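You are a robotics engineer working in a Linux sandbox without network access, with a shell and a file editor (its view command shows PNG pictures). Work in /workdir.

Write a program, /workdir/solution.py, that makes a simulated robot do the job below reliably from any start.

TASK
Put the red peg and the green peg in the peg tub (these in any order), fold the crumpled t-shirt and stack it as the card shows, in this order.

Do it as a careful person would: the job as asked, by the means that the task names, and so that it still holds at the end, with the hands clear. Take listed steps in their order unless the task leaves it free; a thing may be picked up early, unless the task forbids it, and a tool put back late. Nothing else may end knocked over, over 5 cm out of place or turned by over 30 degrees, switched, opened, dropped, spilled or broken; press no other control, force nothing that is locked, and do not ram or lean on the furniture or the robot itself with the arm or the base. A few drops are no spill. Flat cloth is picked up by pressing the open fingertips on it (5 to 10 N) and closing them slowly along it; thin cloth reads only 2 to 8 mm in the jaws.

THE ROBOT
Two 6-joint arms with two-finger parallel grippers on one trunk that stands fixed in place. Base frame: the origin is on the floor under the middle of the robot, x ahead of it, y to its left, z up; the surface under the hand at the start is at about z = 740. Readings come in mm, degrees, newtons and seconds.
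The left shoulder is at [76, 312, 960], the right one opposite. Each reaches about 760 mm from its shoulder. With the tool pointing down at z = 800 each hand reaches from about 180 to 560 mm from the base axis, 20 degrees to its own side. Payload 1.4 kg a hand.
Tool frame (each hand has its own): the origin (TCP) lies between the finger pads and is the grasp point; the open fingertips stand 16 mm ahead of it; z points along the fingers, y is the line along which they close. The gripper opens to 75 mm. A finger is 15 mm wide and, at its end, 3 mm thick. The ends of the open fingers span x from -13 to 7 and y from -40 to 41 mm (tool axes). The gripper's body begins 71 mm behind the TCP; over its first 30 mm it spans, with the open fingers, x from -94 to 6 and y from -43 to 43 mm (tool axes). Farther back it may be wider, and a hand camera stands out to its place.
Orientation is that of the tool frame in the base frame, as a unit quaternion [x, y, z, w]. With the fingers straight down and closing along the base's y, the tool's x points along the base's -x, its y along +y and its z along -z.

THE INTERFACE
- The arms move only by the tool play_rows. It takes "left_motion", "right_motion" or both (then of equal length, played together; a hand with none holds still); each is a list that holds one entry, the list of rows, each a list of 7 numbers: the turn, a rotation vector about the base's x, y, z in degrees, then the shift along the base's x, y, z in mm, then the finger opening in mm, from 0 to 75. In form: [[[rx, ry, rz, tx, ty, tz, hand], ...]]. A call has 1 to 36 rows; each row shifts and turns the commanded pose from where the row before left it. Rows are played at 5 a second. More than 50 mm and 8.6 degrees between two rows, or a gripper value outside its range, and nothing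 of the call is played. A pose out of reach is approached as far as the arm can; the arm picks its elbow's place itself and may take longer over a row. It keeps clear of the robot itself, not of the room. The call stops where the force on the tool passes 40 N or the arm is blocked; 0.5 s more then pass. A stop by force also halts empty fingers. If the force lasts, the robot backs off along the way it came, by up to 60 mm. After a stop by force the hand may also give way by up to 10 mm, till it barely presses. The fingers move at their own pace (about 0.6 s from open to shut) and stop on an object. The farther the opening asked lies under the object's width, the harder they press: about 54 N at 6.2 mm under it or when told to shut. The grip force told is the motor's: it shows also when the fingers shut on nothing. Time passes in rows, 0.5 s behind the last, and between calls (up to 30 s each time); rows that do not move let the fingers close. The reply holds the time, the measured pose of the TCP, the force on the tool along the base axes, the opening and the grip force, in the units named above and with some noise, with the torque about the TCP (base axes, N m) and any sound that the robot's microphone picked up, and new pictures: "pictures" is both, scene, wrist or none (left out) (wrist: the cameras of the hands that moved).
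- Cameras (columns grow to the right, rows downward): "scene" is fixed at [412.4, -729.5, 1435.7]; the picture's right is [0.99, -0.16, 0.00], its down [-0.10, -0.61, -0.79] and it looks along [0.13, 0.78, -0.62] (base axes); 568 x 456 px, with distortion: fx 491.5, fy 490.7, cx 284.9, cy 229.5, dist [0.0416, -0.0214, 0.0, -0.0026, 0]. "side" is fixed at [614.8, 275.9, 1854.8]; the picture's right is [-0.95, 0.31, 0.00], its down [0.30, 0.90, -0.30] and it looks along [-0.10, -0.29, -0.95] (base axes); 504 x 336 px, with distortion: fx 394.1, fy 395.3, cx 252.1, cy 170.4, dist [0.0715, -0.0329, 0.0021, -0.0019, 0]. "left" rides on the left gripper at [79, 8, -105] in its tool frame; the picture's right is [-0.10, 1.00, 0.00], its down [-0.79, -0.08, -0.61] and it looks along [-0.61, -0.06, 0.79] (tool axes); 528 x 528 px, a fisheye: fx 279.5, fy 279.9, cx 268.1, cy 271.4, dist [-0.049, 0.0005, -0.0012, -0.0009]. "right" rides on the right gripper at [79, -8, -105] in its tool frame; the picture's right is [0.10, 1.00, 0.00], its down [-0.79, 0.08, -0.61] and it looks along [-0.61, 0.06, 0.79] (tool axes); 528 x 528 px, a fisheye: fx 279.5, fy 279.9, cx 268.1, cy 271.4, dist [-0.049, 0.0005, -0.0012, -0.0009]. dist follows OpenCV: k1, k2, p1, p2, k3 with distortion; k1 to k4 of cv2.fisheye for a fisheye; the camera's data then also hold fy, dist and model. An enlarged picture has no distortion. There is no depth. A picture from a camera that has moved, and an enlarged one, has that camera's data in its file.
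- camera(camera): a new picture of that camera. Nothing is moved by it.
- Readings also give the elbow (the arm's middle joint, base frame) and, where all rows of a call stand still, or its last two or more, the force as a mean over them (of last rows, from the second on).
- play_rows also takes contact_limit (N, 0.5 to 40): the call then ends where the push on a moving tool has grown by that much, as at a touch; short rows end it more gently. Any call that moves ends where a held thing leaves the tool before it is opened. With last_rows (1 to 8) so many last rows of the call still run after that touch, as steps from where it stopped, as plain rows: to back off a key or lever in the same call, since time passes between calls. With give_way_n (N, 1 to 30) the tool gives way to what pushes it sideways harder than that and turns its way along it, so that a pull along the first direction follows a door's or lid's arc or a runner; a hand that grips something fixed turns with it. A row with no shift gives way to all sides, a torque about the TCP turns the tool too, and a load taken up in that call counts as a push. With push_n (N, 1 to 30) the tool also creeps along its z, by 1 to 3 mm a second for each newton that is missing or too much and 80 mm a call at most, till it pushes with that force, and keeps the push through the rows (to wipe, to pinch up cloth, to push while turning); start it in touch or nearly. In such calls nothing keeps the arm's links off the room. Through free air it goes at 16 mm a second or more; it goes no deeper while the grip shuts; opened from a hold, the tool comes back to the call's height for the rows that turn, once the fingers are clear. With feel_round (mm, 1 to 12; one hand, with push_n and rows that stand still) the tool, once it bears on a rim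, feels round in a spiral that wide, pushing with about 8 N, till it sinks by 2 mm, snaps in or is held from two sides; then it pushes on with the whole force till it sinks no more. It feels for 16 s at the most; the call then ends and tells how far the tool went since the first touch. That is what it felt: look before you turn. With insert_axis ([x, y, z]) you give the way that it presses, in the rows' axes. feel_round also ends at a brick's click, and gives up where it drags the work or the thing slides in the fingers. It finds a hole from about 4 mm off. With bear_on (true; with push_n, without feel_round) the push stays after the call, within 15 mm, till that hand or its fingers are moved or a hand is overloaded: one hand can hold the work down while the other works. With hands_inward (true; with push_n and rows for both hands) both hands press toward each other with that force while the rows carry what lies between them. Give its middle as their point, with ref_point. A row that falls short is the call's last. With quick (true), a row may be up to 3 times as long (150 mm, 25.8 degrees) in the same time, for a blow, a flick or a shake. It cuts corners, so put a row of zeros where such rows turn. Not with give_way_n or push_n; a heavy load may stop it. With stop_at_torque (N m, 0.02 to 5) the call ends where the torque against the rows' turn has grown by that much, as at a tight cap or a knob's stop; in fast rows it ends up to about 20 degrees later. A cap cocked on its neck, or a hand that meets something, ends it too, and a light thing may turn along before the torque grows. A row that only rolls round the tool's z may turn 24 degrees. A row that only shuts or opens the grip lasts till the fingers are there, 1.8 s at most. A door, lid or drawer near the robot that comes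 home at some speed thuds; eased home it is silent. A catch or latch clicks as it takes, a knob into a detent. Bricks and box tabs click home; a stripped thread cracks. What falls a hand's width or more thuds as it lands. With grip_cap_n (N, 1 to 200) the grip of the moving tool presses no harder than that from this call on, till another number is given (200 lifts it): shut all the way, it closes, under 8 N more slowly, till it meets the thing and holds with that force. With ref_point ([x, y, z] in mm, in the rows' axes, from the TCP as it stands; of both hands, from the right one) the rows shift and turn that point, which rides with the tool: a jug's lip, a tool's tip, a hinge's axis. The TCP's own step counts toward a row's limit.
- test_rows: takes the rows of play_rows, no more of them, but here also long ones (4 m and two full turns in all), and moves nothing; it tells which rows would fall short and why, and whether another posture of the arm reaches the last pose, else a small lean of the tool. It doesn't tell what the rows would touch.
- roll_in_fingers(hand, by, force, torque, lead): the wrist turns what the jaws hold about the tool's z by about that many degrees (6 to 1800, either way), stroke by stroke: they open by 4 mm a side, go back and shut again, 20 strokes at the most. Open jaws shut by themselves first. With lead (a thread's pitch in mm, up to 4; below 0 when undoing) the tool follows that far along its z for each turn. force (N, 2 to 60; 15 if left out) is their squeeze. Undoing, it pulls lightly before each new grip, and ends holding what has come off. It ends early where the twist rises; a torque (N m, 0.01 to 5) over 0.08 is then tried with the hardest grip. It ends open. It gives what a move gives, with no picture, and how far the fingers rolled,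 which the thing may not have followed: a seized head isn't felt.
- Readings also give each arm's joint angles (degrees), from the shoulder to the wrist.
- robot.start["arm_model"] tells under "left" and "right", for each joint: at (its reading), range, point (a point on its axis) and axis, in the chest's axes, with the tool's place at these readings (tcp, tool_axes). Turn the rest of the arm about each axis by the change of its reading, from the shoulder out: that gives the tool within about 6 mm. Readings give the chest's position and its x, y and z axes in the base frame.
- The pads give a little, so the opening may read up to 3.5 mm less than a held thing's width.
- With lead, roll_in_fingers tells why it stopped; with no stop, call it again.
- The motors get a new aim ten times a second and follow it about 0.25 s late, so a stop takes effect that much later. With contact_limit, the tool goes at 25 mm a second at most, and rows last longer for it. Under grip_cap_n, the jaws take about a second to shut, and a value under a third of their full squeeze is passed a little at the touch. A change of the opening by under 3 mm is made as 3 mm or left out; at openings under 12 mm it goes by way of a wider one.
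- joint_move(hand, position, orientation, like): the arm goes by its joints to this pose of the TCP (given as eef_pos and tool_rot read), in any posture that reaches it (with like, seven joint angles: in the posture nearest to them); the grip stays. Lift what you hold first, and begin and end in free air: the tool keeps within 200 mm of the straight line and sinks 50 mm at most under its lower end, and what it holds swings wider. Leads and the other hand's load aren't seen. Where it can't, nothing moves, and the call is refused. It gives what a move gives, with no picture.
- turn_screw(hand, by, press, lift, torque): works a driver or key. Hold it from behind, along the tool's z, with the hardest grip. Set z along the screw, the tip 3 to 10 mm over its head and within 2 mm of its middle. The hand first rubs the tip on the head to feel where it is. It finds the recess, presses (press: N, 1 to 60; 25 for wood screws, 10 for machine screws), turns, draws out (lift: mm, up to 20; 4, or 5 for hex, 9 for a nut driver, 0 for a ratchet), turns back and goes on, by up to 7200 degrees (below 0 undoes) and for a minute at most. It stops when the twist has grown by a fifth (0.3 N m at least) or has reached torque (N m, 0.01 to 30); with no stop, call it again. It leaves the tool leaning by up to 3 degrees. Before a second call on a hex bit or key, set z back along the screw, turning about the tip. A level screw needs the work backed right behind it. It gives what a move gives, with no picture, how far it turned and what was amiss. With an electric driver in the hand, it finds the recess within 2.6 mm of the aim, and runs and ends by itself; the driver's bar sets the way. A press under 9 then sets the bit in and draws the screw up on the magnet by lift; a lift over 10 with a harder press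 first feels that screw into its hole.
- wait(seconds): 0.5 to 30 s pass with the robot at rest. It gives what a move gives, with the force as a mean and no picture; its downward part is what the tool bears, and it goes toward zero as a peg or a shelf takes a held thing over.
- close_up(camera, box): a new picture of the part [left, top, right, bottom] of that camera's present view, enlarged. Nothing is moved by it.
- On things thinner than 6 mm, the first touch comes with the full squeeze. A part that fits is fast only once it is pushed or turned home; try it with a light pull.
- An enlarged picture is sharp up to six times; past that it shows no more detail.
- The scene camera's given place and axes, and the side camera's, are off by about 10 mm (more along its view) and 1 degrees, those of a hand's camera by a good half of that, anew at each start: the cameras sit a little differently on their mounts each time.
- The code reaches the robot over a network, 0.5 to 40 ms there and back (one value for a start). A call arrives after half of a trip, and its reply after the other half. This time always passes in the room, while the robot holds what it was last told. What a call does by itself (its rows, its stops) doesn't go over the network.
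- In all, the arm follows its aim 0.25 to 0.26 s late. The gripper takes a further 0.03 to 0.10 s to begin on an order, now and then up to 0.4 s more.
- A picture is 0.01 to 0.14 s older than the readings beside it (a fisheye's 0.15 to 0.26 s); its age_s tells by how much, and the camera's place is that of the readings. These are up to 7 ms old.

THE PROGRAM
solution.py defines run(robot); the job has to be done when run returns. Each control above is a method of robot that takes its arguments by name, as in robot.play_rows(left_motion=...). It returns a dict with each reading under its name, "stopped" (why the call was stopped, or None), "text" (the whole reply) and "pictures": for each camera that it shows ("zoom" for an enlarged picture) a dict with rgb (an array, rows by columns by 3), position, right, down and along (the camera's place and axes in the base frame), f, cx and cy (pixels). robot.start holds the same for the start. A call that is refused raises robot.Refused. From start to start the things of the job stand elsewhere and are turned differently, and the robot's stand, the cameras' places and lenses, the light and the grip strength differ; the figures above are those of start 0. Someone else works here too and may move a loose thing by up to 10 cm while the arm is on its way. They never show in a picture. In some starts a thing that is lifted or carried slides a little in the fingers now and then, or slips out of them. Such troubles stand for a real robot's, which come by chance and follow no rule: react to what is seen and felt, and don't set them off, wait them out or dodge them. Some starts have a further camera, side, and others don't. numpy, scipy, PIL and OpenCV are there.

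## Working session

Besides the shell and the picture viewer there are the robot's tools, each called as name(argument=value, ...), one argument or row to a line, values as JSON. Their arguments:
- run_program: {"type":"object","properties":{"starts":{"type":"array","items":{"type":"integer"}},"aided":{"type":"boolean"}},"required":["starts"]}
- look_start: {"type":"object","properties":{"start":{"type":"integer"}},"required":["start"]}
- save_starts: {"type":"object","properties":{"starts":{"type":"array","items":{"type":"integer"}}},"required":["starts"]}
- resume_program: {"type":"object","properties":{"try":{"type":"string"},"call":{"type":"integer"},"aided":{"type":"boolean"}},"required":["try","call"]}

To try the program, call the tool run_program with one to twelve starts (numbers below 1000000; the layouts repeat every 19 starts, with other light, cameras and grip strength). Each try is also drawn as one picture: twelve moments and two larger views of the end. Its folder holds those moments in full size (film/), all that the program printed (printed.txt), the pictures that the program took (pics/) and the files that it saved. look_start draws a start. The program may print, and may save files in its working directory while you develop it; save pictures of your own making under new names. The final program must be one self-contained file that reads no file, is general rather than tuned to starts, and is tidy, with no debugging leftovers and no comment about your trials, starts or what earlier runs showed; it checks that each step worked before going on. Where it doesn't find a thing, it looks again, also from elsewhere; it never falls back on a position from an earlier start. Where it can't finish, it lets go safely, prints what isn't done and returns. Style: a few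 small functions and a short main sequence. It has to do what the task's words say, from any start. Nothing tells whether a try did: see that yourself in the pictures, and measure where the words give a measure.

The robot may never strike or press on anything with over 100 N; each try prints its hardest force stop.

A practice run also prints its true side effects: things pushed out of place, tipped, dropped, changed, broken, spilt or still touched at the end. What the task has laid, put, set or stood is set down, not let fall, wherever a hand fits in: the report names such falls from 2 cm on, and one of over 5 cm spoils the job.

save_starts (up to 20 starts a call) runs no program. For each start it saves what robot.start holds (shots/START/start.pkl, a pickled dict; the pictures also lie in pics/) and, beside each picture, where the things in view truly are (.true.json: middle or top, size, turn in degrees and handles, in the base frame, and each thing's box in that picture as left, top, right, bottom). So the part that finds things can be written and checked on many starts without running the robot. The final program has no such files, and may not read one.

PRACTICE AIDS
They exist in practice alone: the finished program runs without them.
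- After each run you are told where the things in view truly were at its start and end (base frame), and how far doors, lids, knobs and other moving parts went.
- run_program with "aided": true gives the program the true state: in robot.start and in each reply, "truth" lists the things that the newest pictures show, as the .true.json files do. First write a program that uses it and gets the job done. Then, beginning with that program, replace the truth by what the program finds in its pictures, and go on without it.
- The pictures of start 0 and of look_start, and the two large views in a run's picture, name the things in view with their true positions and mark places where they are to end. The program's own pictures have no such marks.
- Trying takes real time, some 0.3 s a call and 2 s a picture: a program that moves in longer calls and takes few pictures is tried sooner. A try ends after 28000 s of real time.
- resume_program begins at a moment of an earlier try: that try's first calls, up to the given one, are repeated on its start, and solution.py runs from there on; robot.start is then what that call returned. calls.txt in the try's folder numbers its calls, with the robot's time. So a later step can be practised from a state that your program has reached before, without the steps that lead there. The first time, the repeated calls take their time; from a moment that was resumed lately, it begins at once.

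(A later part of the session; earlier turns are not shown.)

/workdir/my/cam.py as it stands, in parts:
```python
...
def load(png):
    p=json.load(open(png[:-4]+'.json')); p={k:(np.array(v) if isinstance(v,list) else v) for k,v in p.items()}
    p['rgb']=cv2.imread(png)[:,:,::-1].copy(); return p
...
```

```bash
cd /workdir; cat my/kin.py my/rig.py
```

```text
import cv2
import numpy as np
from scipy import ndimage, optimize
from scipy.spatial.transform import Rotation as Rot

TABLE = 740.0
BASE = {'left': np.array([60.0, 300.0, 960.0]), 'right': np.array([60.0, -300.0, 960.0])}
UP = np.array([0.0, 0.0, 1.0])
OPEN = 75.0
TIP = np.array([0.0, 0.0, 16.0])
HAND_CORNERS = np.array([[79, 0, -121], [-94, 43, -100], [-94, -43, -100], [6, 43, -100], [6, -43, -100]])


# ---------------------------------------------------------------- geometry of the arms

def unit(v):
    return v / np.maximum(np.linalg.norm(v, axis=-1, keepdims=True), 1e-9)


def length(v):
    return np.linalg.norm(v, axis=-1)


def heading(v):
    return np.degrees(np.arctan2(v[1], v[0]))


def way(angle):
    return np.array([np.cos(np.radians(angle)), np.sin(np.radians(angle))])


def wrap(angle):
    return (angle + 180) % 360 - 180


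def at(xy, height):
    return np.array([xy[0], xy[1], TABLE + height])


def turn(vector):
    """The matrix of a rotation vector in degrees."""
    return cv2.Rodrigues(np.radians(vector))[0]


def tool(yaw, tilt=0.0, lean=0.0):
    """Tool axes: fingers down, tipped by tilt toward the heading yaw, closing across that heading."""
    return turn(yaw * UP) @ turn([0, -tilt, 0]) @ turn([lean, 0, 0]) @ np.diag([-1.0, 1.0, -1.0])


def bearing(hand, pos):
    return heading(np.asarray(pos)[:2] - BASE[hand][:2])


def posture(hand, tip, rot):
    """The arm's angles for a pose of the fingertips (swing, shoulder, bend, pitch, lean, roll) and its stretch."""
    x, z = rot[:, 0], rot[:, 2]
    wrist = tip - 182.3 * z - 44.0 * x - BASE[hand]
    swing = np.arctan2(wrist[1], wrist[0])
    out, side = np.array([np.cos(swing), np.sin(swing), 0]), np.array([-np.sin(swing), np.cos(swing), 0])
    pitch = np.arctan2(z @ out, -z[2])
    ahead = np.cos(pitch) * out + np.sin(pitch) * UP
    far, high = wrist @ out - 20 - 74 * np.sin(pitch), wrist[2] + 74 * np.cos(pitch)
    span = np.hypot(far, high)
    bend = np.arccos(max(-1, min(1, (span ** 2 - 264 ** 2 - 252.2 ** 2) / (2 * 264 * 252.2))))
    shoulder = np.arctan2(far, high) - np.arctan2(252.2 * np.sin(bend), 264 + 252.2 * np.cos(bend))
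    return *np.degrees([swing, shoulder, bend, pitch, np.arcsin(z @ side), np.arctan2(-rot[:, 1] @ ahead, -x @ ahead)]), span


def slack(hand, tip, rot):
    """How far a pose of the fingertips lies inside the arm's limits (degrees; 2 mm count as one)."""
    swing, shoulder, bend, pitch, lean, roll, span = posture(hand, tip, rot)
    parts = tip + HAND_CORNERS @ rot.T
    return min(110 - abs(swing), shoulder + 60, 115 - shoulder, 143 - bend, 87 - abs(166.2 - pitch - shoulder - bend),
               75 - abs(lean), 116 - abs(roll), (514 - span) / 2, np.maximum(parts[:, 0] - 176, parts[:, 2] - 925).min() / 2)


def within_reach(hand, tip, rot):
    """The tool axes, rolled back and pitched no more than the arm needs to bring the fingertips to tip."""
    axis = np.r_[way(bearing(hand, tip) - 90), 0]

    def pitched(pitch):
        axes = turn(pitch * axis) @ rot
        roll = posture(hand, tip, axes)[5]
        return axes @ turn((roll - np.clip(roll, -112, 112)) * UP)

    room = lambda pitch: min(2, slack(hand, tip, pitched(pitch)))
    if room(0) >= 2:
        return pitched(0)
    best = max(sorted(range(-60, 131, 10), key=abs), key=room)
    for step in np.sign(best) * np.array([5, 2.5, 1.2, 0.6]):
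        best -= step * (room(best - step) >= 2)
    return pitched(best)


def bent(hand, pos, rot, errors):
    """The true pose of the tool, from the pose read and its errors (turn and shift, in the arm's own plane)."""
    plane = turn(bearing(hand, pos) * UP)
    return pos + plane @ errors[3:6], turn(plane @ errors[:3]) @ rot


# ---------------------------------------------------------------- the two arms

def pose(xy, height, yaw, tilt=0.0, lean=0.0, grip=0.0):
    """A waypoint: the place of the fingertips, the turn of the tool and the opening."""
    return np.array([xy[0], xy[1], TABLE + height, yaw, tilt, lean, grip], float)


def other(hand):
    return 'left' if hand == 'right' else 'right'


class Rig:
    """Moves the fingertips along waypoints and takes pictures whose pose is known."""

    def __init__(self, robot):
        self.robot, self.last = robot, robot.start
        self.errors = {hand: np.zeros(12) for hand in BASE}
        self.sent, self.aim, self.hidden, self.table = {}, {}, {}, None
        for hand in BASE:
            self.settle(hand, OPEN)

    def settle(self, hand, grip):
        """Takes the place where the hand is as its aim."""
        self.sent[hand] = self.read(hand)
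        pos, rot = bent(hand, *self.sent[hand], self.errors[hand])
        yaw, tilt, lean = Rot.from_matrix(rot @ tool(0)).as_euler('ZYX', degrees=True)
        self.aim[hand] = np.r_[pos + rot @ TIP, bearing(hand, pos) + wrap(yaw - bearing(hand, pos)), -tilt, lean, grip]

    def read(self, hand):
        return np.array(self.last[hand + '_eef_pos']), Rot.from_quat(self.last[hand + '_tool_rot']).as_matrix()

    def tip(self, hand):
        pos, rot = bent(hand, *self.read(hand), self.errors[hand])
        return pos + rot @ TIP

    def width(self, hand):
        return self.last[hand + '_grip_width']

    def order(self, hand, waypoint):
        """The pose that the motors must read to bring the fingertips to a waypoint."""
        tip, rot = bent(hand, waypoint[:3], tool(*waypoint[3:6]), -self.errors[hand])
        rot = within_reach(hand, tip, rot)
        return tip - rot @ TIP, rot

    def step(self, hand, pos, rot):
        return np.r_[Rot.from_matrix(rot @ self.sent[hand][1].T).as_rotvec(degrees=True), pos - self.sent[hand][0]]

    def rows(self, goals, speed, quick):
        """Rows that take the hands from their aims to the goals together."""
        limits = np.array([min(speed / 5, 120 if quick else 44), 25 if quick else 8.3])
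        gaps = [goals[hand] - self.aim[hand] for hand in goals]
        count = int(np.ceil(max(1, *(length(gap[:3]) / limits[0] for gap in gaps), *(length(gap[3:6]) / limits[1] for gap in gaps))))
        rows = {hand: [] for hand in goals}
        for share in np.arange(1, count + 1) / count:
            waypoints = {hand: self.aim[hand] + share * gap for hand, gap in zip(goals, gaps)}
            orders = {hand: self.order(hand, waypoint) for hand, waypoint in waypoints.items()}
            parts = int(np.ceil(max(1, *(length(self.step(hand, *order)[:3]) / limits[1] for hand, order in orders.items()))))
            for left in range(parts, 0, -1):
                for hand, order in orders.items():
                    step = np.round(self.step(hand, *order) / left, 1)
                    self.sent[hand] = self.sent[hand][0] + step[3:], turn(step[:3]) @ self.sent[hand][1]
                    rows[hand].append([*step, waypoints[hand][6]])
        self.aim.update({hand: goal.copy() for hand, goal in goals.items()})
        return rows

    def play(self, rows, **options):
        """Plays rows in as many calls as they need; tells whether all were played."""
        for first in range(0, len(next(iter(rows.values()))), 36):
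            self.last = self.robot.play_rows(**{hand + '_motion': [np.array(r[first:first + 36]).tolist()] for hand, r in rows.items()}, **options)
            report(self, rows, first)  # dev
            short = bool(self.last['stopped']) or 'out of reach' in self.last['text']
            if short:
                for hand in rows:
                    self.settle(hand, rows[hand][first:first + 36][-1][6])
                return False
        return True

    def go(self, paths, speed=240.0, **options):
        """Takes each hand through its waypoints, leg by leg together."""
        paths = {hand: np.atleast_2d(path) for hand, path in paths.items()}
        legs = [self.rows({hand: path[min(i, len(path) - 1)] for hand, path in paths.items()}, pace, options.get('quick'))
                for i, pace in enumerate(np.broadcast_to(speed, max(map(len, paths.values()))))]
        return self.play({hand: [row for leg in legs for row in leg[hand]] for hand in paths}, **options)

    def shot(self, hand):
        return hand, self.read(hand), self.robot.camera(camera=hand)['pictures'][hand]

    def look(self, hand):
        self.last = self.robot.wait(seconds=0.5)
        return locate(self.shot(hand), self.hidden[hand], self.errors[hand], self.table)

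    def survey(self):
        """Looks over the table from several poses and learns the errors of both arms from that."""
        shots = []
        for poses in SURVEY:
            self.go({hand: np.r_[p, OPEN] for hand, p in zip(BASE, poses)})
            shots += [self.shot(hand) for hand in BASE]
        masks = {hand: finger_mask([View(shot[2]) for shot in shots if shot[0] == hand]) for hand in BASE}
        self.hidden = {hand: ndimage.binary_dilation(mask, iterations=3) for hand, mask in masks.items()}
        self.errors, views = calibrate(shots, self.hidden, {hand: finger_tips(mask) for hand, mask in masks.items()})
        self.table = chart(views)
        return views


SURVEY = [((300, 260, 980, -10, 0, 0), (330, -150, 980, 20, 0, 0)),
          ((430, 230, 920, 10, 0, 0), (430, -330, 920, -20, 0, 0)),
          ((480, 130, 940, -30, 12, 0), (440, -420, 950, -70, 0, 0)),
          ((350, 130, 930, -80, 0, 0), (480, -200, 930, 50, 8, 0)),
          ((335, 110, 1110, -140, -17, 18), (400, -400, 960, 60, 0, 0)),
          ((260, 300, 980, -30, 0, 0), (300, -215, 1090, 140, -20, -13))]
```

```bash
cd /workdir; cat my/see.py my/dev.py my/lib.py
```

```text
# ---------------------------------------------------------------- cameras

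class View:
    """A picture and the pose of its camera."""

    def __init__(self, picture, hidden=None):
        self.rgb, self.place = picture['rgb'], np.array(picture['position'], float)
        self.axes = np.array([picture[k] for k in ('right', 'down', 'along')], float)
        self.focal = np.array([picture['f'], picture.get('fy', picture['f'])])
        self.centre = np.array([picture['cx'], picture['cy']])
        self.dist = np.array(picture.get('dist', np.zeros(4)))
        self.fisheye = picture.get('model') == 'fisheye'
        self.hidden = np.zeros(self.rgb.shape[:2], bool) if hidden is None else hidden

    def pixels(self, points):
        d = (points - self.place) @ self.axes.T
        r = np.hypot(d[..., 0], d[..., 1]) + 1e-9
        angle = np.arctan2(r, d[..., 2])
        t = angle if self.fisheye else np.tan(np.minimum(angle, 1.0))
        t = t * (1 + t * t * (self.dist[0] + t * t * self.dist[1]))
        return np.where((angle < (1.04 if self.fisheye else 0.85))[..., None], d[..., :2] * (t / r)[..., None] * self.focal + self.centre, -99)

    def rays(self, pixels):
        """Directions of pixels in the camera's own axes."""
        p = (pixels - self.centre) / self.focal
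        t = r = np.linalg.norm(p, axis=-1, keepdims=True)
        for _ in range(6):
            t = r / (1 + t * t * (self.dist[0] + t * t * self.dist[1]))
        angle = t if self.fisheye else np.arctan(t)
        return np.concatenate([unit(p) * np.sin(angle), np.cos(angle)], -1)

    def toward(self, xy):
        """The direction of a place on the table, in the camera's own axes."""
        return unit(at(xy, 0) - self.place) @ self.axes.T

    def above(self, grid, height=0.0):
        """The picture as seen from straight above, on a level plane, and where it shows that plane."""
        uv = self.pixels(grid.points(height)).astype(np.float32)
        return cv2.remap(self.rgb, uv, None, cv2.INTER_LINEAR), cv2.remap(np.uint8(~self.hidden), uv, None, cv2.INTER_NEAREST) > 0


class Grid:
    """Cells on the table: rows run along x, columns along y."""

    def __init__(self, low, high, cell):
        self.low, self.cell = np.array(low, float), cell
        self.shape = tuple(np.ceil((np.array(high) - self.low) / cell).astype(int))

    def xy(self, cells):
        return self.low + np.asarray(cells) * self.cell

    def cells(self, xy):
        return (np.asarray(xy)[..., :2] - self.low) / self.cell

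    def points(self, height=0.0):
        return np.dstack([self.xy(np.moveaxis(np.indices(self.shape), 0, -1)), np.full(self.shape, TABLE + height)])


def colours(rgb):
    """Masks of the colours that matter."""
    hue, sat, val = np.moveaxis(cv2.cvtColor(cv2.GaussianBlur(rgb, (0, 0), 0.7).astype(np.float32) / 255, cv2.COLOR_RGB2HSV), -1, 0)
    lit = val > 0.1
    return {'yellow': lit & (hue > 38) & (hue < 75) & (sat > 0.42), 'wood': lit & (hue > 12) & (hue < 36) & (sat > 0.25),
            'red': lit & ((hue < 11) | (hue > 345)) & (sat > 0.5), 'green': lit & (hue > 85) & (hue < 160) & (sat > 0.35),
            'blue': lit & (hue > 170) & (hue < 240) & (sat > 0.3), 'grey': (sat < 0.3) | (val < 0.15)}


def finger_mask(views):
    """The pixels of a hand's camera that show its own gripper: dark and colourless in every view."""
    rgb = np.array([cv2.GaussianBlur(v.rgb, (0, 0), 0.8) for v in views], float)
    chroma = np.sort(rgb.max(-1) - rgb.min(-1), axis=0)[-2:].mean(0)
    parts, _ = ndimage.label(ndimage.binary_opening(chroma < 0.4 * np.median(chroma[120:220, 150:380])))
    return (parts > 0) & np.isin(parts, parts[344, 150:390])


def finger_tips(mask):
    """The pixels of the two fingertips."""
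    tips = []
    for left in (150, 290):
        parts, _ = ndimage.label(mask[200:345, left:left + 100])
        part = np.argwhere(parts == np.bincount(parts[-1][parts[-1] > 0]).argmax())
        tips.append(part[part[:, 0] <= part[:, 0].min() + 2].mean(0)[::-1] + [left, 199])
    return np.array(tips)


def grain(view):
    """The table's grain as seen from above, and the places where a whole patch of it shows."""
    rgb, seen = view.above(MAP)
    near = length(MAP.points() - view.place) < 2.2 * (view.place[2] - TABLE)
    wood = np.float32(ndimage.minimum_filter(seen & near & (ndimage.uniform_filter(np.float32(colours(rgb)['wood']), 3) > 0.5), 7))
    grey = np.log(rgb[..., :2].sum(-1, dtype=np.float32) + 20)
    fine, broad = (cv2.GaussianBlur(grey * wood, (0, 0), s) / (cv2.GaussianBlur(wood, (0, 0), s) + 1e-6) for s in (0.9, 5))
    return (fine - broad) * wood, ndimage.uniform_filter(wood, 2 * PATCH + 1) > 0.85


def shifts(one, other, reach, most):
    """Patches of grain that two views share: their cells in each, and how sure each direction is."""
    found, edge = [], PATCH + reach
    shared = np.argwhere((one[1] & other[1])[edge:-edge:18, edge:-edge:18]) * 18 + edge
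    for r, c in shared[::1 + len(shared) // most]:
        patch = one[0][r - PATCH:r + PATCH + 1, c - PATCH:c + PATCH + 1]
        score = cv2.matchTemplate(other[0][r - edge:r + edge + 1, c - edge:c + edge + 1], patch, cv2.TM_CCOEFF_NORMED)
        i, j = np.unravel_index(score.argmax(), score.shape)
        if score[i, j] > 0.6 and 0 < i < 2 * reach and 0 < j < 2 * reach:
            s = score[i - 1:i + 2, j - 1:j + 2]
            twist = (s[0, 2] + s[2, 0] - s[0, 0] - s[2, 2]) / 4
            sharp = np.array([[2 * s[1, 1] - s[0, 1] - s[2, 1], twist], [twist, 2 * s[1, 1] - s[1, 0] - s[1, 2]]]) + 0.002 * np.eye(2)
            if np.linalg.det(sharp) > 0:
                step = np.linalg.solve(sharp, [s[2, 1] - s[0, 1], s[1, 2] - s[1, 0]]).clip(-2, 2) / 2
                found.append(((r, c), (r + i - reach + step[0], c + j - reach + step[1]), np.linalg.cholesky(sharp / np.trace(sharp))))
    return found


def mounted(hand, pose, picture, errors):
    """The true place and axes of a hand's camera; errors: of the joints, then of the camera's mount."""
    pos, rot = bent(hand, *pose, errors)
    axes = np.array([picture[k] for k in ('right', 'down', 'along')]) @ pose[1]
    return (pos + rot @ (pose[1].T @ (picture['position'] - pose[0]) + errors[9:12]),
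            axes @ (rot @ turn(errors[6:9])).T)


def soft(gaps, scale):
    """Residuals that grow ever more slowly beyond the scale, so that false matches do little harm."""
    size = length(gaps)[:, None] + 1e-9
    return (gaps / size * scale * np.sqrt(np.log1p((size / scale) ** 2))).ravel()


def calibrate(shots, hidden, tips):
    """The errors of both arms that make all shots (hand, pose, picture) agree on the table's grain, and the views."""
    hands = [shot[0] for shot in shots]
    views = [View(picture, hidden[hand]) for hand, _, picture in shots]
    spread = np.r_[ERROR_SPREAD, ERROR_SPREAD, np.tile(PLAY_SPREAD, len(shots))]

    def errors(x):
        return dict(zip(BASE, (x * spread)[:24].reshape(2, 12)))

    def cameras(x):
        play = np.pad((x * spread)[24:].reshape(-1, 6), ((0, 0), (0, 6)))
        return map(np.array, zip(*[mounted(*shot, errors(x)[shot[0]] + p) for shot, p in zip(shots, play)]))

    def misses(x, which, rays, weights, scale):
        places, axes = cameras(x)
        d = np.einsum('npi,npij->npj', rays, axes[which])
        far = (TABLE - places[which][..., 2]) / d[..., 2]
        hits = (places[which] + d * far[..., None])[..., :2]
        out = [x, soft(np.einsum('ni,nij->nj', hits[:, 0] - hits[:, 1], weights) * (300 / far.mean(1))[:, None], scale)]
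        for hand in BASE:
            k = hands.index(hand)
            place, seen = mounted(*shots[k], np.r_[np.zeros(6), errors(x)[hand][6:]])
            pos, rot = shots[k][1]
            out.append(500 * (unit(pos + FINGERTIPS @ rot.T - place) @ seen.T - views[k].rays(tips[hand])).ravel())
        return np.concatenate(out)

    x = np.zeros(len(spread))
    for reach, scales in ((22, (10, 3)), (10, (3,)), (5, (1.5,))):
        grains = [grain(view) for view in views]
        pairs = [((i, j), [views[i].toward(MAP.xy(a)), views[j].toward(MAP.xy(b))], weight)
                 for i in range(len(views)) for j in range(i) for a, b, weight in shifts(grains[i], grains[j], reach, 50)]
        for scale in scales:
            x = optimize.least_squares(misses, x, args=(*map(np.array, zip(*pairs)), scale), max_nfev=5).x
        for view, place, axes in zip(views, *cameras(x)):
            view.place, view.axes = place, axes
        log('calib', len(pairs), round(np.median(np.abs(misses(x, *map(np.array, zip(*pairs)), 100)[len(x):])), 2))  # dev
    return errors(x), views


def chart(views):
    """The grain of the whole table, put together from several views."""
    grains = [grain(view) for view in views]
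    weights = np.array([(fine != 0) / length(MAP.points() - view.place) ** 4 for view, (fine, _) in zip(views, grains)])
    whole = (weights * [fine for fine, _ in grains]).sum(0) / (weights.sum(0) + 1e-20)
    return np.float32(whole), ndimage.uniform_filter(np.float32(whole != 0), 2 * PATCH + 1) > 0.85


def locate(shot, hidden, errors, table):
    """The view of a shot, with the play of the joints taken out by matching it to the table's grain."""
    view = View(shot[2], hidden)
    pose = lambda x: mounted(*shot, errors + np.r_[x * PLAY_SPREAD, np.zeros(6)])
    view.place, view.axes = pose(np.zeros(6))
    found = shifts(grain(view), table, 8, 90)
    if len(found) >= 8:
        rays, places, weights = map(np.array, zip(*[(view.toward(MAP.xy(a)), MAP.xy(b), w) for a, b, w in found]))

        def misses(x, scale):
            place, axes = pose(x)
            d = rays @ axes
            return np.r_[x, soft(np.einsum('ni,nij->nj', (place + d * (TABLE - place[2]) / d[:, 2:])[:, :2] - places, weights), scale)]

        x = np.zeros(6)
        for scale in (6, 1.5):
            x = optimize.least_squares(misses, x, args=(scale,), max_nfev=6).x
        view.place, view.axes = pose(x)
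        log('locate', len(found), np.round(x * PLAY_SPREAD, 1), round(np.median(np.abs(misses(x, 100)[6:])), 2))  # dev
    return view


MAP = Grid((60, -800), (860, 700), 2.0)
PATCH = 16
FINGERTIPS = np.array([[3.0, -39.5, 16.0], [3.0, 39.5, 16.0]])
ERROR_SPREAD = np.array([2, 2, 2, 2, 2, 3, 0.6, 0.6, 0.6, 5, 5, 5])
PLAY_SPREAD = np.array([0.4, 0.5, 0.8, 2, 2, 2])


# ---------------------------------------------------------------- dev helpers
import os, pickle, time
np.set_printoptions(suppress=True, linewidth=200, precision=1)
T0 = time.time()
START = int(os.getcwd().split('start')[-1].split('_')[0]) if 'start' in os.getcwd() else -1
CALLS = [0]


def log(*a):
    with open('log.txt', 'a') as f:
        print(*a, file=f)


def report(rig, rows, first):
    r = rig.last
    odd = [l for l in r['text'].split('\n') if not l.startswith(('time_s', 'left_', 'right_', 'chest', 'left joints allow', 'right joints allow'))]
    log('  [%.1f|%.0f]' % (r['time_s'], time.time() - T0), *['%s %s e%s F%s w%.1f f%.0f' % (h[0], np.round(rig.tip(h)).astype(int), np.round(-rig.step(h, *rig.read(h))[[3, 4, 5, 0, 1, 2]] * -1).astype(int) if first + 36 >= len(rows[h]) else '-', np.round(r[h + '_force']).astype(int), rig.width(h), r[h + '_finger_force']) for h in rows], *odd)


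def thing(r, name):
    return [t for t in r.get('truth', []) if t['name'] == name and 'centre' in t]


SEQ = [0]


def keep(tag, rig, **data):
    """Saves a state with the truth."""
    SEQ[0] += 1
    t = thing(rig.last, 'yellow t-shirt')
    if t:
        t = t[0]
        log('##', SEQ[0], tag, 't=%.1f' % rig.last['time_s'], 'open', t['lies_open'], 'top', t['top_z'], np.array(t['own_corners'] + [t['neck']]).astype(int).tolist())
    else:
        log('##', SEQ[0], tag, 't=%.1f' % rig.last['time_s'])
    state = {k: v for k, v in vars(rig).items() if k not in ('robot', 'last', 'table', 'hidden')}
    data = {k: (vars(v) if isinstance(v, View) else v) for k, v in data.items()}
    pickle.dump(dict(tag=tag, truth=t, time=rig.last['time_s'], state=state, **data), open('k%02d_%s.pkl' % (SEQ[0], tag), 'wb'))
    if not os.path.exists('rig.pkl'):
        pickle.dump((rig.table, rig.hidden), open('rig.pkl', 'wb'))


def restore(robot, path):
    rig = Rig(robot)
    d = pickle.load(open(path, 'rb'))
    vars(rig).update(d['state'])
    rig.table, rig.hidden = pickle.load(open(os.path.dirname(path) + '/rig.pkl', 'rb'))
    return rig, d

OVERVIEW = {'right': np.r_[SURVEY[-1][1], OPEN], 'left': np.array([250, 59, 1150, -134, -6, 33, OPEN], float)}
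PARK = {'left': pose((280, 260), 220, -30, grip=OPEN)}
WORK = Grid((100, -800), (800, 300), 2.0)


def box_hidden(view, t):
    a = way(t['yaw']); b = way(t['yaw'] + 90)
    pts = [np.r_[np.array(t['centre'][:2]) + i * a * (t['size'][0] / 2 + 6) + j * b * (t['size'][1] / 2 + 6), z] for i in (-1, 1) for j in (-1, 1) for z in t['foot_top_z']]
    pts = np.array(pts); d = pts - view.place
    hits = view.place + d * ((TABLE + 3 - view.place[2]) / d[:, 2:])
    m = np.zeros(WORK.shape, np.uint8)
    cv2.fillConvexPoly(m, cv2.convexHull(np.int32(WORK.cells(hits)[:, ::-1])), 1)
    return m > 0


def cloth(rig, view):
    rgb, seen = view.above(WORK, 3)
    c = colours(rgb)
    m = (c['yellow'] | c['red'] | c['blue']) & seen
    for t in rig.boxes:
        m &= ~box_hidden(view, t)
    m = ndimage.binary_opening(ndimage.binary_closing(m, iterations=2), iterations=1)
    lab, n = ndimage.label(m)
    return ndimage.binary_fill_holes(lab == 1 + np.argmax(ndimage.sum(c['yellow'], lab, range(1, n + 1))))


def stance(hand, xy, across, swing=0):
    """(cost, yaw, tilt) for a pinch that closes along the heading across, as near as the arm allows; None if out of reach."""
    best = None
    for yaw in bearing(hand, xy) + np.arange(-110, 111, 5):
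        off = abs((yaw + 90 - across + 90) % 180 - 90)
        if best and 0.5 * off > best[0]:
            continue
        for tilt in sorted(range(-28, 37, 4), key=abs):
            if slack(hand, at(xy, -12), tool(yaw, tilt)) >= 4:
                cost = 0.5 * off + 0.5 * abs(tilt) + 0.1 * abs(yaw + swing / 2 - bearing(hand, xy))
                best = min(best or (999,), (cost, yaw, tilt))
                break
    return best


def pinch(rig, spots, opening=36, more=0):
    """spots: for each hand (xy, yaw, tilt)."""
    depth = {hand: more + np.interp(length(xy - BASE[hand][:2]), (220, 450), (6, 10)) for hand, (xy, _, _) in spots.items()}
    path = lambda *steps: {hand: [pose(xy, height - depth[hand], yaw, tilt, grip=grip) for height, grip in steps] for hand, (xy, yaw, tilt) in spots.items()}
    log('pinch', spots)
    rig.go(path((150, opening)), 450, quick=True)
    rig.go(path((40, opening), (2, opening), (1, opening), (-4, 0), (-2, 0)), speed=[220, 70, 5.1, 5.1, 5.1])


def snap(rig, tag, hand='right'):
    rig.go({hand: OVERVIEW[hand], **({'left': PARK['left']} if hand == 'right' else {})}, 450, quick=True)
    view = rig.look(hand)
    rig.last['truth'] = rig.robot.camera(camera='scene')['truth']
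    m = cloth(rig, view)
    keep(tag, rig, view=view, mask=m)
    return WORK.xy(np.argwhere(m))


def inset(pts, tip, by=12):
    tip = pts[length(pts - tip).argmin()]
    inward = unit(pts[length(pts - tip) < 45].mean(0) - tip)
    return tip + by * inward, heading(inward)


def clip(hand, xy, yaw):
    return np.clip(yaw, bearing(hand, xy) - 105, bearing(hand, xy) + 105)



def truth(rig):
    t = thing(rig.robot.camera(camera='scene'), 'yellow t-shirt')[0]
    return np.array(t['own_corners'] + [t['neck']])[:, :2]


def release(rig, hands, away=(0, 0), opening=50):
    ends = {hand: rig.aim[hand].copy() for hand in hands}
    for p in ends.values():
        p[6] = opening
    rig.go({hand: [p + (0, 0, 3, 0, 0, 0, 0), p + (*away, 110, 0, 0, 0, 0)] for hand, p in ends.items()}, speed=[5.1, 220])




def take(rig, spots, opening=40, bite=32):
    """spots: for each hand (edge point, heading into the cloth)."""
    full = {}
    for hand, (edge, inward, *given) in spots.items():
        xy = edge + (bite - opening / 2) * way(inward)
        full[hand] = (xy, *(given or stance(hand, xy, inward)[1:]))
    pinch(rig, full, opening)


def carry(rig, steps, speed=220):
    """steps: (left xy, left height, right xy, right height); the tools turn with the line between the hands."""
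    first = {hand: rig.aim[hand].copy() for hand in BASE}
    side = heading(first['left'][:2] - first['right'][:2])
    paths = {hand: [] for hand in BASE}
    for l, hl, r, hr in steps:
        turned = wrap(heading(np.subtract(l, r)) - side)
        for hand, xy, h in (('left', l, hl), ('right', r, hr)):
            paths[hand].append(pose(xy, h, clip(hand, xy, first[hand][3] + turned), min(first[hand][4], 0)))
    return rig.go(paths, speed)


def frame(rig):
    c = truth(rig)
    hem = c[:2].mean(0)
    v = unit(c[4] - hem)
    return hem, np.array([-v[1], v[0]]), v


def farthest(pts, d):
    return pts[(pts @ d).argmax()]



def flip(rig, edges, d, opening=28, bite=22, down=16, sweep=30, slide=0.45):
    """edges: for each hand (edge point, its distance from the fold's line); d: the way of the fold."""
    take(rig, {hand: (a, heading(d)) for hand, (a, _) in edges.items()}, opening, bite)
    paths, leave = {}, {}
    for hand, (a, flap) in edges.items():
        start = rig.aim[hand].copy()
        free = flap - bite
        end = a + (flap + free - 15 - slide * opening) * d
        mix = lambda s, h, more=0, grip=0: pose(start[:2] + s * (end - start[:2]) + more * d, h, start[3], (1 - s) * start[4], grip=grip)
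        paths[hand] = [mix(0.12, 0.3 * free + 10), mix(0.5, 0.65 * free + 12), mix(0.85, 0.4 * free + 14), mix(1, down + 4), mix(1, down)]
        leave[hand] = [mix(1, down + 1, 0, opening), mix(1, down + 6, sweep, opening), mix(1, 110, sweep + 10, opening)]
    rig.go(paths, 150)
    rig.go(leave, [5.1, 80, 220])
```

```bash
cd /workdir; for f in e4 e5 e9 e10 e11 e12; do echo "## $f"; cat my/$f.py; done; cat my/show.py my/pics.py my/sv.py my/t8.py my/build.sh; ls runs
```

```text
## e4

OVERVIEW = {'right': np.r_[SURVEY[-1][1], OPEN], 'left': np.array([250, 59, 1150, -134, -6, 33, OPEN], float)}
PARK = {'left': pose((280, 260), 220, -30, grip=OPEN)}
WORK = Grid((100, -800), (800, 300), 2.0)


def box_hidden(view, t):
    a = way(t['yaw']); b = way(t['yaw'] + 90)
    pts = [np.r_[np.array(t['centre'][:2]) + i * a * (t['size'][0] / 2 + 6) + j * b * (t['size'][1] / 2 + 6), z] for i in (-1, 1) for j in (-1, 1) for z in t['foot_top_z']]
    pts = np.array(pts); d = pts - view.place
    hits = view.place + d * ((TABLE + 3 - view.place[2]) / d[:, 2:])
    m = np.zeros(WORK.shape, np.uint8)
    cv2.fillConvexPoly(m, cv2.convexHull(np.int32(WORK.cells(hits)[:, ::-1])), 1)
    return m > 0


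def cloth(rig, view):
    rgb, seen = view.above(WORK, 3)
    c = colours(rgb)
    m = (c['yellow'] | c['red'] | c['blue']) & seen
    for t in rig.boxes:
        m &= ~box_hidden(view, t)
    m = ndimage.binary_opening(ndimage.binary_closing(m, iterations=2), iterations=1)
    lab, n = ndimage.label(m)
    return ndimage.binary_fill_holes(lab == 1 + np.argmax(ndimage.sum(c['yellow'], lab, range(1, n + 1))))


def stance(hand, xy, across, swing=0):
    """(cost, yaw, tilt) for a pinch that closes along the heading across, as near as the arm allows; None if out of reach."""
    best = None
    for yaw in bearing(hand, xy) + np.arange(-110, 111, 5):
        off = abs((yaw + 90 - across + 90) % 180 - 90)
        if best and off > best[0] or (xy - 130 * way(yaw))[0] < 170:
            continue
        for tilt in range(0, 37, 4):
            if slack(hand, at(xy, -12), tool(yaw, tilt)) >= 4:
                cost = 0.5 * off + tilt + 0.1 * abs(yaw + swing / 2 - bearing(hand, xy))
                best = min(best or (999,), (cost, yaw, tilt))
                break
    return best


def pinch(rig, spots, opening=36, depth=10):
    """spots: for each hand (xy, yaw, tilt)."""
    path = lambda *steps: {hand: [pose(xy, height, yaw, tilt, grip=grip) for height, grip in steps] for hand, (xy, yaw, tilt) in spots.items()}
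    log('pinch', spots)
    rig.go(path((150, opening)), 450, quick=True)
    rig.go(path((30, opening), (-depth, opening), (-depth - 0.4, opening), (-depth - 1.4, 0), (-depth - 1.8, 0)), speed=[240, 70, 1.01, 1.01, 1.01])


def snap(rig, tag, hand='right'):
    rig.go({hand: OVERVIEW[hand], **({'left': PARK['left']} if hand == 'right' else {})}, 450, quick=True)
    view = rig.look(hand)
    rig.last['truth'] = rig.robot.camera(camera='scene')['truth']
    m = cloth(rig, view)
    keep(tag, rig, view=view, mask=m)
    return WORK.xy(np.argwhere(m))


def inset(pts, tip, by=12):
    tip = pts[length(pts - tip).argmin()]
    inward = unit(pts[length(pts - tip) < 45].mean(0) - tip)
    return tip + by * inward, heading(inward)


def clip(hand, xy, yaw):
    return np.clip(yaw, bearing(hand, xy) - 105, bearing(hand, xy) + 105)


def line(rig, xy, across, hold):
    _, yaw, tilt = stance('right', xy, across)
    pinch(rig, {'right': (xy, yaw, tilt)})
    x = 330
    rig.go({'right': [pose(xy, 120, yaw, tilt), pose((x, -130), 560, 20), pose((x, -110), 510, 20), pose((x, -400), 200, -30), pose((x, -620), 20, -50)]})
    if not hold:
        rig.go({'right': [pose((x, -621), 20, -50, grip=50), pose((x, -640), 120, -50, grip=OPEN)]}, speed=[2, 240])


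def spread(rig, spots, lay, width, stretch, grab=('left', 'right')):
    """lay: (start of the middle, end of the middle, heading from the right hand to the left)."""
    side = heading(spots['left'][0] - spots['right'][0])
    stances = {hand: (xy, *stance(hand, xy, across)[1:]) for hand, (xy, across) in spots.items() if hand in grab}
    pinch(rig, {hand: stances[hand] for hand in grab})
    first = {hand: rig.aim[hand].copy() for hand in BASE}

    def both(mid, height, width, grip=0):
        out = {}
        for hand, sign in zip(BASE, (1, -1)):
            xy = mid + sign * width / 2 * way(lay[2])
            out[hand] = pose(xy, height, clip(hand, xy, first[hand][3] + wrap(lay[2] - side)), grip=grip)
        return out

    def path(*steps):
        return {hand: [both(*step)[hand] for step in steps] for hand in BASE}

    a, b = np.array(lay[0], float), np.array(lay[1], float)
    top = np.array([np.clip(a[0], 300, 480), a[1]])
    up = path((top, 480, width - 20))
    rig.go({hand: [pose(first[hand][:2], 90, *first[hand][3:5]), *up[hand]] for hand in BASE})
    if stretch:
        rig.go(path((top, 480, width + stretch)), speed=25, contact_limit=4)
        width = length(rig.tip('left') - rig.tip('right'))
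        log('stretched', width)
        width -= 8
    rig.last['truth'] = (r := rig.robot.camera(camera='scene'))['truth']
    keep('hang', rig, scene=r['pictures']['scene'])
    run = length(b - a)
    ok = rig.go(path((a, run + 60, width), (b - 40 * unit(b - a), 50, width), (b, 16, width)))
    ends = {hand: rig.aim[hand].copy() for hand in BASE}
    rig.go({hand: [p + (0, 0, 1, 0, 0, 0, 50), p + (*(10 * unit(b - a)), 130, 0, 0, 0, 50)] for hand, p in ends.items()}, speed=[2, 240])
    return {hand: p[:2] for hand, p in ends.items()}


def assign(pts, p, q):
    """The hands for two tips; None if they can't reach them."""
    p, q = sorted((p, q), key=lambda t: -t[1] + 0.2 * t[0])
    spots = {'left': inset(pts, p), 'right': inset(pts, q)}
    if all(stance(hand, *spots[hand]) for hand in BASE):
        return spots


def run(robot):
    rig = Rig(robot)
    rig.survey()
    rig.boxes = []
    for cam in ('left', 'right', 'scene'):
        r = robot.camera(camera=cam)
        rig.boxes += thing(r, 'folded yellow t-shirt') + thing(r, 'peg tub')
    edge = min(t['centre'][1] for t in rig.boxes if 'folded' in t['name']) - 100
    pts = snap(rig, 'start')
    mid = pts.mean(0)
    ok = pts[length(pts - BASE['right'][:2]) < 540]
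    tip = ok[length(ok - mid).argmax()]
    singles = 1 + (START in (0, 2, 3, 5, 13, 15))
    for cycle in range(singles):
        line(rig, *inset(pts, tip), hold=cycle == singles - 1)
        pts = snap(rig, 'line', 'left' if cycle == singles - 1 else 'right')
        tip = pts[length(pts - (330, -620)).argmax()]
    spots = {'left': inset(pts, tip), 'right': (rig.aim['right'][:2].copy(), 0)}
    grab = ('left',)
    kind = 'any'
    for cycle in range(5 - singles):
        width = length(spots['left'][0] - spots['right'][0])
        y = min(edge - 40, 0) - width / 2 - (20 if kind != 'hem' else 0)
        lay = ((230, y), (560, y), 90)
        if kind == 'hem':
            lay = ((600, y), (200, y), 90)
        ends = spread(rig, spots, lay, width, 0 if kind == 'hem' else 110, grab)
        grab = ('left', 'right')
        pts = snap(rig, kind)
        if kind == 'hem':
            return
        t = thing(rig.last, 'yellow t-shirt')[0]
        c = np.array(t['own_corners'])[:, :2]
        hull = cv2.convexHull(np.float32(pts))
        bare = [cv2.pointPolygonTest(hull, tuple(map(float, p)), True) < 22 and np.sort(length(c - p))[1] > 45 for p in c]
        log('bare', bare)
        spots = None
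        for kind, i in (('hem', 0), ('sleeves', 2)):
            if bare[i] and bare[i + 1] and (spots := assign(pts, c[i], c[i + 1])):
                break
        if not spots:
            kind = 'any'
            tip = pts[pts[:, 0].argmin()]
            spots = assign(pts, tip, max(ends.values(), key=lambda e: length(e - tip))) or assign(pts, tip, ends['left'])
        if not spots:
            log('no pair')
            return
## e5

def run(robot):
    rig, d = restore(robot, '/workdir/runs/010_start16/k01_drag.pkl')
    pts = WORK.xy(np.argwhere(d['mask']))
    s, h = farthest(pts, way(55)), farthest(pts, way(135))
    log(s, h)
    take(rig, {'left': (s, -125), 'right': (h, -45)})
    l, r = rig.aim['left'][:2].copy(), rig.aim['right'][:2].copy()
    w = length(l - r) - 12
    both = lambda x, z, dx=0, dz=0: ((x + dx, -135), z + dz, (x, -135 - np.sqrt(w * w - dx * dx - dz * dz)), z)
    carry(rig, [(l, 80, r, 80), both(450, 410, 0, 35), both(600, 400, 0, 35), both(620, 335, -20, 30), both(420, 170, -30, 20), both(268, 24, -35), both(262, 14, -35)])
    release(rig, BASE, (0, 0), 40)
    snap(rig, 'y')
## e9


def run(robot):
    rig, d = restore(robot, '/workdir/runs/011_start16/k01_y.pkl')
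    pts = WORK.xy(np.argwhere(d['mask']))
    hem, u, v = frame(rig)
    s, h = farthest(pts, unit(u + 0.45 * v)) - 10 * v, farthest(pts, unit(u - v)) + 12 * v
    take(rig, {'left': (s, heading(-u)), 'right': (h, heading(-u))}, 28, 22)
    l, r = rig.aim['left'].copy(), rig.aim['right'].copy()
    gap = (s - h) @ v - 6
    yl, yr = -165, -165 - gap
    steps = [((l[0] + 30, l[1], 90), (r[0] + 20, r[1], 70)), ((400, yl, 450), (400, yr, 380)), ((510, yl, 440), (510, yr, 370)), ((520, yl, 400), (520, yr, 330)),
             ((380, yl, 275), (380, yr, 195)), ((240, yl + 4, 200), (240, yr, 108)),
             ((240, yl, 130), (240, yr, 55)), ((285, yl, 85), (252, yr, 40)), ((335, yl, 45), (268, yr, 26)), ((352, yl, 18), (272, yr, 16))]
    rig.go({hand: [pose(step[i], step[i][2], p[3]) for step in steps] for i, (hand, p) in enumerate((('left', l), ('right', r)))}, [200] * 5 + [160] + [110] * 4)
    ends = {hand: rig.aim[hand].copy() for hand in BASE}
    rig.go({hand: [p + (0, 0, 1, 0, 0, 0, 28), p + (25, 0, 10, 0, 0, 0, 28), p + (30, 0, 100, 0, 0, 0, 28)] for hand, p in ends.items()}, [5.1, 80, 220])
    pts = snap(rig, 'near')
    c = truth(rig)
    hem = c[4] - 418 * v
    low = pts[pts[:, 1] < pts[:, 1].min() + 40]
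    hem = np.array([low[:, 0].max() - 158, low[:, 1].min()])
    v = unit(c[4] - hem); u = np.array([-v[1], v[0]])
    s = farthest(pts, unit(-u + 0.2 * v))
    log(hem, v, s)
    flip(rig, {'right': (s, -(s - hem) @ u - 94)}, unit(u + 0.1 * v))
    pts = snap(rig, 'sleeve')
## e10


def fits(rig, goals):
    rows = {}
    for hand, p in goals.items():
        kept = rig.sent[hand]
        rows[hand] = []
        for q in (p + (0, 0, 120, 0, 0, 0, 0), p):
            order = rig.order(hand, q)
            rows[hand].append([*rig.step(hand, *order), q[6]])
            rig.sent[hand] = order
        rig.sent[hand] = kept
    return rig.robot.test_rows(**{h + '_motion': [np.array(x).tolist()] for h, x in rows.items()})['text']


def run(robot):
    rig = Rig(robot)
    rig.go({'left': pose((330, 200), 220, -30, grip=OPEN), 'right': pose((330, -300), 220, 30, grip=OPEN)})
    cases = {0: [(90, (330, -70)), (105, (315, -80))], 1: [(120, (300, -90)), (135, (290, -110))], 3: [(150, (270, -130)), (180, (240, -150))], 4: [(90, (330, -130)), (120, (300, -150))]}[START]
    for a, neck in cases:
        v, u = way(a), way(a + 90)
        l, r = neck - 80 * u - 12 * v, neck + 80 * u - 12 * v
        log('heading', a, l, r)
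        for ly in a - 90 + np.array([0, -30, -60, -90, -180, -150]):
            lt = next((t for t in sorted(range(-32, 41, 4), key=abs) if slack('left', at(l, -10), tool(ly, t)) >= 3), None)
            if lt is None:
                continue
            for lt in {lt, max(lt, 32)}:
                good = []
                for ry in a - 90 + np.array([0, 30, 60, 90, 120, -30]):
                    for rt in (-24, 0, 24):
                        if slack('right', at(r, -10), tool(ry, rt)) >= 3 and 'every row' in fits(rig, {'left': pose(l, 0, ly, lt, grip=40), 'right': pose(r, 0, ry, rt, grip=40)}):
                            good.append((int(ry - a + 90), rt))
                log('  left', ly - a + 90, lt, good)
## e11


def side_view(rig, tag):
    r = rig.robot.camera(camera='scene')
    rig.last['truth'] = r['truth']
    keep(tag, rig)


def run(robot):
    rig, d = restore(robot, '/workdir/runs/018_start16/k02_sleeve.pkl')
    pts = WORK.xy(np.argwhere(d['mask']))
    v, u = way(90), way(180)
    far, near = farthest(pts, way(25)), farthest(pts, way(160))
    l, r = far + 12 * way(-125), near + 12 * way(-30)
    log(far, near)
    pinch(rig, {'left': (l, -35, 8), 'right': (r, 60, 24)}, 40)
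    gap = length(l - r) - 8
    mid = (l + r) / 2
    side = heading(l - r)

    def both(c, h, turned, tilt=0):
        return {'left': pose(c + gap / 2 * way(side + turned), h, -35 + turned, 8 * tilt), 'right': pose(c - gap / 2 * way(side + turned), h, 60 + turned, 24 * tilt)}

    def path(*steps):
        return {hand: [both(np.array(s[0], float), *s[1:])[hand] for s in steps] for hand in BASE}

    y = 130
    t = 90 - side
    rig.go(path((mid + (0, -25), 80, 0, 1), (mid + (10, -90), 300, 25, 1), (mid + (20, -90), 440, 55, 0.5), ((420, y - 100), 440, t), ((425, y), 440, t)), 200)
    rig.last = robot.wait(seconds=0.6)
    side_view(rig, 'hang')
    rig.go(path(((425, y), 400, t), ((225, y), 205, t)), 150)
    side_view(rig, 'mid')
    rig.go(path(((235, y), 175, t), ((340, y), 115, t), ((410, y), 55, t), ((425, y), 30, t)), 130)
    side_view(rig, 'down')
    ends = {hand: rig.aim[hand].copy() for hand in BASE}
    rig.go({hand: [p + (0, 0, 1, 0, 0, 0, 30), p + (30, 0, 8, 0, 0, 0, 30), p + (35, 0, 100, 0, 0, 0, 30)] for hand, p in ends.items()}, [5.1, 80, 220])
    rig.go({'left': pose((300, 420), 220, 0, grip=OPEN), 'right': pose((400, 60), 230, 50, grip=OPEN)}, 450, quick=True)
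    view = rig.look('right')
    rig.last['truth'] = robot.camera(camera='scene')['truth']
    keep('laid', rig, view=view)
## e12


def run(robot):
    import re
    rig = Rig(robot)
    rig.go({'left': pose((330, 200), 220, -30, grip=OPEN), 'right': pose((330, -300), 220, 30, grip=OPEN)})
    rng = np.random.default_rng(START)
    out = []
    while len(out) < 260:
        h = rng.choice([10, 60, 250, 420])
        l = np.array([rng.uniform(240, 520), rng.uniform(-170, 260)])
        d = way(rng.uniform(-200, 10))
        L = pose(l, h, bearing('left', l) + rng.uniform(-112, 112), rng.uniform(-25, 40), grip=36)
        yaw, tilt, dh = bearing('right', l + 160 * d) + rng.uniform(-112, 112), rng.uniform(-25, 40), rng.choice([0, 0, 0, 60, -60]) if h > 100 else 0
        far = rng.choice([300, 360])
        Rs = [pose(l + k * d, h + dh, yaw, tilt, grip=36) for k in np.arange(far, 60, -9)]
        ok = lambda hand, p: slack(hand, p[:3], tool(*p[3:6])) >= 2.5
        if not ok('left', L) or not all(ok('right', p) for p in Rs[:-8:4]):
            continue
        Rs = Rs[:next((i for i, p in enumerate(Rs) if not ok('right', p)), len(Rs))][:34]
        rows = {}
        for hand, ps in (('left', [L] * len(Rs)), ('right', Rs)):
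            kept, rows[hand] = rig.sent[hand], []
            for q in ps:
                order = rig.order(hand, q)
                rows[hand].append([*rig.step(hand, *order), q[6]])
                rig.sent[hand] = order
            rig.sent[hand] = kept
        try:
            text = robot.test_rows(**{h + '_motion': [np.array(x).tolist()] for h, x in rows.items()})['text']
        except robot.Refused as e:
            text = 'refused ' + str(e)
        out.append((L, Rs, text))
    pickle.dump(out, open('coll.pkl', 'wb'))
import sys,glob,pickle
exec(''.join(open(f'/workdir/my/{n}.py').read() for n in ('kin','see')))
sys.path.insert(0,'/workdir/my'); import cam
def view_of(d):
    v=View.__new__(View); vars(v).update(d); return v
def draw(f,G,key='view',mask=True):
    d=pickle.load(open(f,'rb')); v=view_of(d[key]); im=v.above(G,3)[0]
    im=np.ascontiguousarray(im[::-1,::-1]); px=lambda q:tuple(np.int32(np.array(G.shape)-1-G.cells(q))[::-1].tolist())
    if d.get('truth'):
        t=d['truth']
        for n,q in zip(('H1','H2','S1','S2','N'),t['own_corners']+[t['neck']]):
            cv2.circle(im,px(q),2,(255,0,255),-1); cv2.putText(im,n,px(q),0,.4,(0,0,255),1)
    for line in d.get('lines',[]):
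        cv2.polylines(im,[np.array([px(q) for q in line])],False,(0,255,255),1)
    for q in d.get('marks',[]): cv2.drawMarker(im,px(q),(255,255,255),0,8)
    return im
if __name__=='__main__':
    cell=float(sys.argv[1]); cols=int(sys.argv[2]); import os; G=Grid(*eval(os.environ.get("G","(140,-700),(700,160)")),cell)
    fs=[f for p in sys.argv[3:] for f in sorted(glob.glob(p))]
    fs=[f for f in fs if 'view' in pickle.load(open(f,'rb'))]
    cam.sheet([draw(f,G) for f in fs],cols,'/workdir/my/a.png',[f.split('start')[1].split('/')[0]+' '+f.split('/')[-1][1:-4] for f in fs])
import sys,glob,cv2; sys.path.insert(0,'/workdir/my'); import cam
fs=[f for p in sys.argv[3:] for f in sorted(glob.glob(p))]
cam.sheet([cv2.resize(cv2.imread(f)[:,:,::-1],None,fx=float(sys.argv[1]),fy=float(sys.argv[1]),interpolation=cv2.INTER_AREA) for f in fs],int(sys.argv[2]),'/workdir/my/a.png',[f.split('start')[-1].replace('/pics/',' ')[:-4] for f in fs])
import sys,glob,pickle
exec(''.join(open(f'/workdir/my/{n}.py').read() for n in ('kin','see')))
sys.path.insert(0,'/workdir/my'); import cam
def view_of(d):
    v=View.__new__(View); vars(v).update(d); return v
def survey(i):
    d=pickle.load(open(glob.glob(f'/workdir/runs/01[56]_start{i}/survey.pkl')[0],'rb'))
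    d['views']=[view_of(v) for v in d['views']]; return d
exec(open('/workdir/my/sv.py').read())
G=Grid((60,-760),(860,640),4.0)
ims=[]
for i in range(19):
    d=survey(i)
    acc=np.zeros((*G.shape,3)); w=np.zeros(G.shape); wood=np.zeros(G.shape,bool); seen_any=wood.copy()
    for v in d['views']:
        rgb,seen=v.above(G); k=seen/length(G.points()-v.place)**8
        acc+=rgb*k[...,None]; w+=k; wood|=ndimage.binary_opening(colours(rgb)['wood']&seen,iterations=2); seen_any|=seen
    im=np.uint8(acc/(w[...,None]+1e-40)); im[wood]=im[wood]//2+np.uint8([0,0,0])
    im=np.ascontiguousarray(im[::-1,::-1]); px=lambda q:tuple(np.int32(np.array(G.shape)-1-G.cells(q))[::-1].tolist())
    for x in (200,400,600): cv2.line(im,px((x,640)),px((x,-760)),(200,200,200),1)
    for y in (0,-400): cv2.line(im,px((0,y)),px((900,y)),(200,200,200),1)
    ims.append(im)
cam.sheet(ims,4,'my/a.png',list(range(19)))
#!/bin/bash
cd /workdir; cat "$@" > solution.py; python3 -c "import ast;ast.parse(open('solution.py').read())"; date
002_start7
003_start7
004_start0
004_start13
004_start18
004_start3
005_start0
005_start1
005_start13
005_start14
005_start16
005_start18
005_start3
005_start8
006_start13
006_start14
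006_start3
007_start0
007_start1
007_start13
007_start14
007_start15
007_start16
007_start18
007_start2
007_start3
007_start4
007_start5
007_start8
008_start16
009_start16
010_start16
011_start16
012_start16
013_start16
014_start16
015_start0
015_start1
015_start2
015_start3
015_start4
015_start5
015_start6
015_start7
015_start8
015_start9
016_start10
016_start11
016_start12
016_start13
016_start14
016_start15
016_start16
016_start17
016_start18
017_start16
018_start16
019_start0
019_start1
019_start3
019_start4
020_start16
021_start0
021_start1
021_start3
021_start4
```

```bash
cd /workdir; cat > my/c1.py <<'EOF'
import pickle,glob,re,collections
import numpy as np
S=[]
for f in sorted(glob.glob('/workdir/runs/021_start*/coll.pkl')):
    S+=pickle.load(open(f,'rb'))
print(len(S))
c=collections.Counter(re.sub(r'[-\d.]+','#',t)[:260] for _,_,t in S)
for k,v in c.most_common(20): print(v,k)
EOF
python3 my/c1.py
```

```text
1040
173 every row is in reach
52 right hand would fall short: row #, #, #, #, #, #, # (row #: the arm would meet the other arm; short by # mm and # degrees; another posture of the arm reaches the last pose)
49 right hand would fall short: row #, #, #, #, # (row #: the arm would meet the other arm; short by # mm and # degrees; another posture of the arm reaches the last pose)
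45 right hand would fall short: row #, #, #, #, #, #, #, # (row #: the arm would meet the other arm; short by # mm and # degrees; another posture of the arm reaches the last pose)
45 right hand would fall short: row #, #, # (row #: the arm would meet the other arm; short by # mm and # degrees; another posture of the arm reaches the last pose)
45 right hand would fall short: row #, #, #, #, #, #, #, #, #, # (row #: the arm would meet the other arm; short by # mm and # degrees; another posture of the arm reaches the last pose)
40 right hand would fall short: row #, #, #, #, #, # (row #: the arm would meet the other arm; short by # mm and # degrees; another posture of the arm reaches the last pose)
38 right hand would fall short: row #, #, #, #, #, #, #, #, # (row #: the arm would meet the other arm; short by # mm and # degrees; another posture of the arm reaches the last pose)
35 right hand would fall short: row # (row #: the arm would meet the other arm; short by # mm and # degrees; another posture of the arm reaches the last pose)
35 right hand would fall short: row #, # (row #: the arm would meet the other arm; short by # mm and # degrees; another posture of the arm reaches the last pose)
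34 right hand would fall short: row #, #, #, # (row #: the arm would meet the other arm; short by # mm and # degrees; another posture of the arm reaches the last pose)
32 right hand would fall short: row #, #, #, #, #, #, #, #, #, #, # (row #: the arm would meet the other arm; short by # mm and # degrees; another posture of the arm reaches the last pose)
25 right hand would fall short: row #, #, #, #, #, #, #, #, #, #, #, # (row #: the arm would meet the other arm; short by # mm and # degrees; another posture of the arm reaches the last pose)
22 right hand would fall short: row #, #, #, #, #, #, #, #, #, #, #, #, # (row #: the arm would meet the other arm; short by # mm and # degrees; another posture of the arm reaches the last pose)
22 right hand would fall short: row #, #, #, #, #, #, #, #, #, #, #, #, #, # (row #: the arm would meet the other arm; short by # mm and # degrees; another posture of the arm reaches the last pose)
19 right hand would fall short: row #, #, #, #, # (row #: the arm would meet the other arm; short by # mm and # degrees; no clear posture reaches the last pose from here; it does with the tool turned by [#, #, #] degrees about the base axes)
18 right hand would fall short: row #, #, #, #, #, #, #, #, #, #, # (row #: the arm would meet the other arm; short by # mm and # degrees; no clear posture reaches the last pose from here; it does with the tool turned by [#, #, #] degrees about the base axes)
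18 right hand would fall short: row #, # (row #: the arm would meet the other arm; short by # mm and # degrees; no clear posture reaches the last pose from here; it does with the tool turned by [#, #, #] degrees about the base axes)
17 right hand would fall short: row #, #, #, #, #, #, #, #, #, #, #, #, #, #, # (row #: the arm would meet the other arm; short by # mm and # degrees; another posture of the arm reaches the last pose)
17 right hand would fall short: row #, #, #, #, #, #, #, #, #, #, #, #, #, #, #, # (row #: the arm would meet the other arm; short by # mm and # degrees; another posture of the arm reaches the last pose)
```

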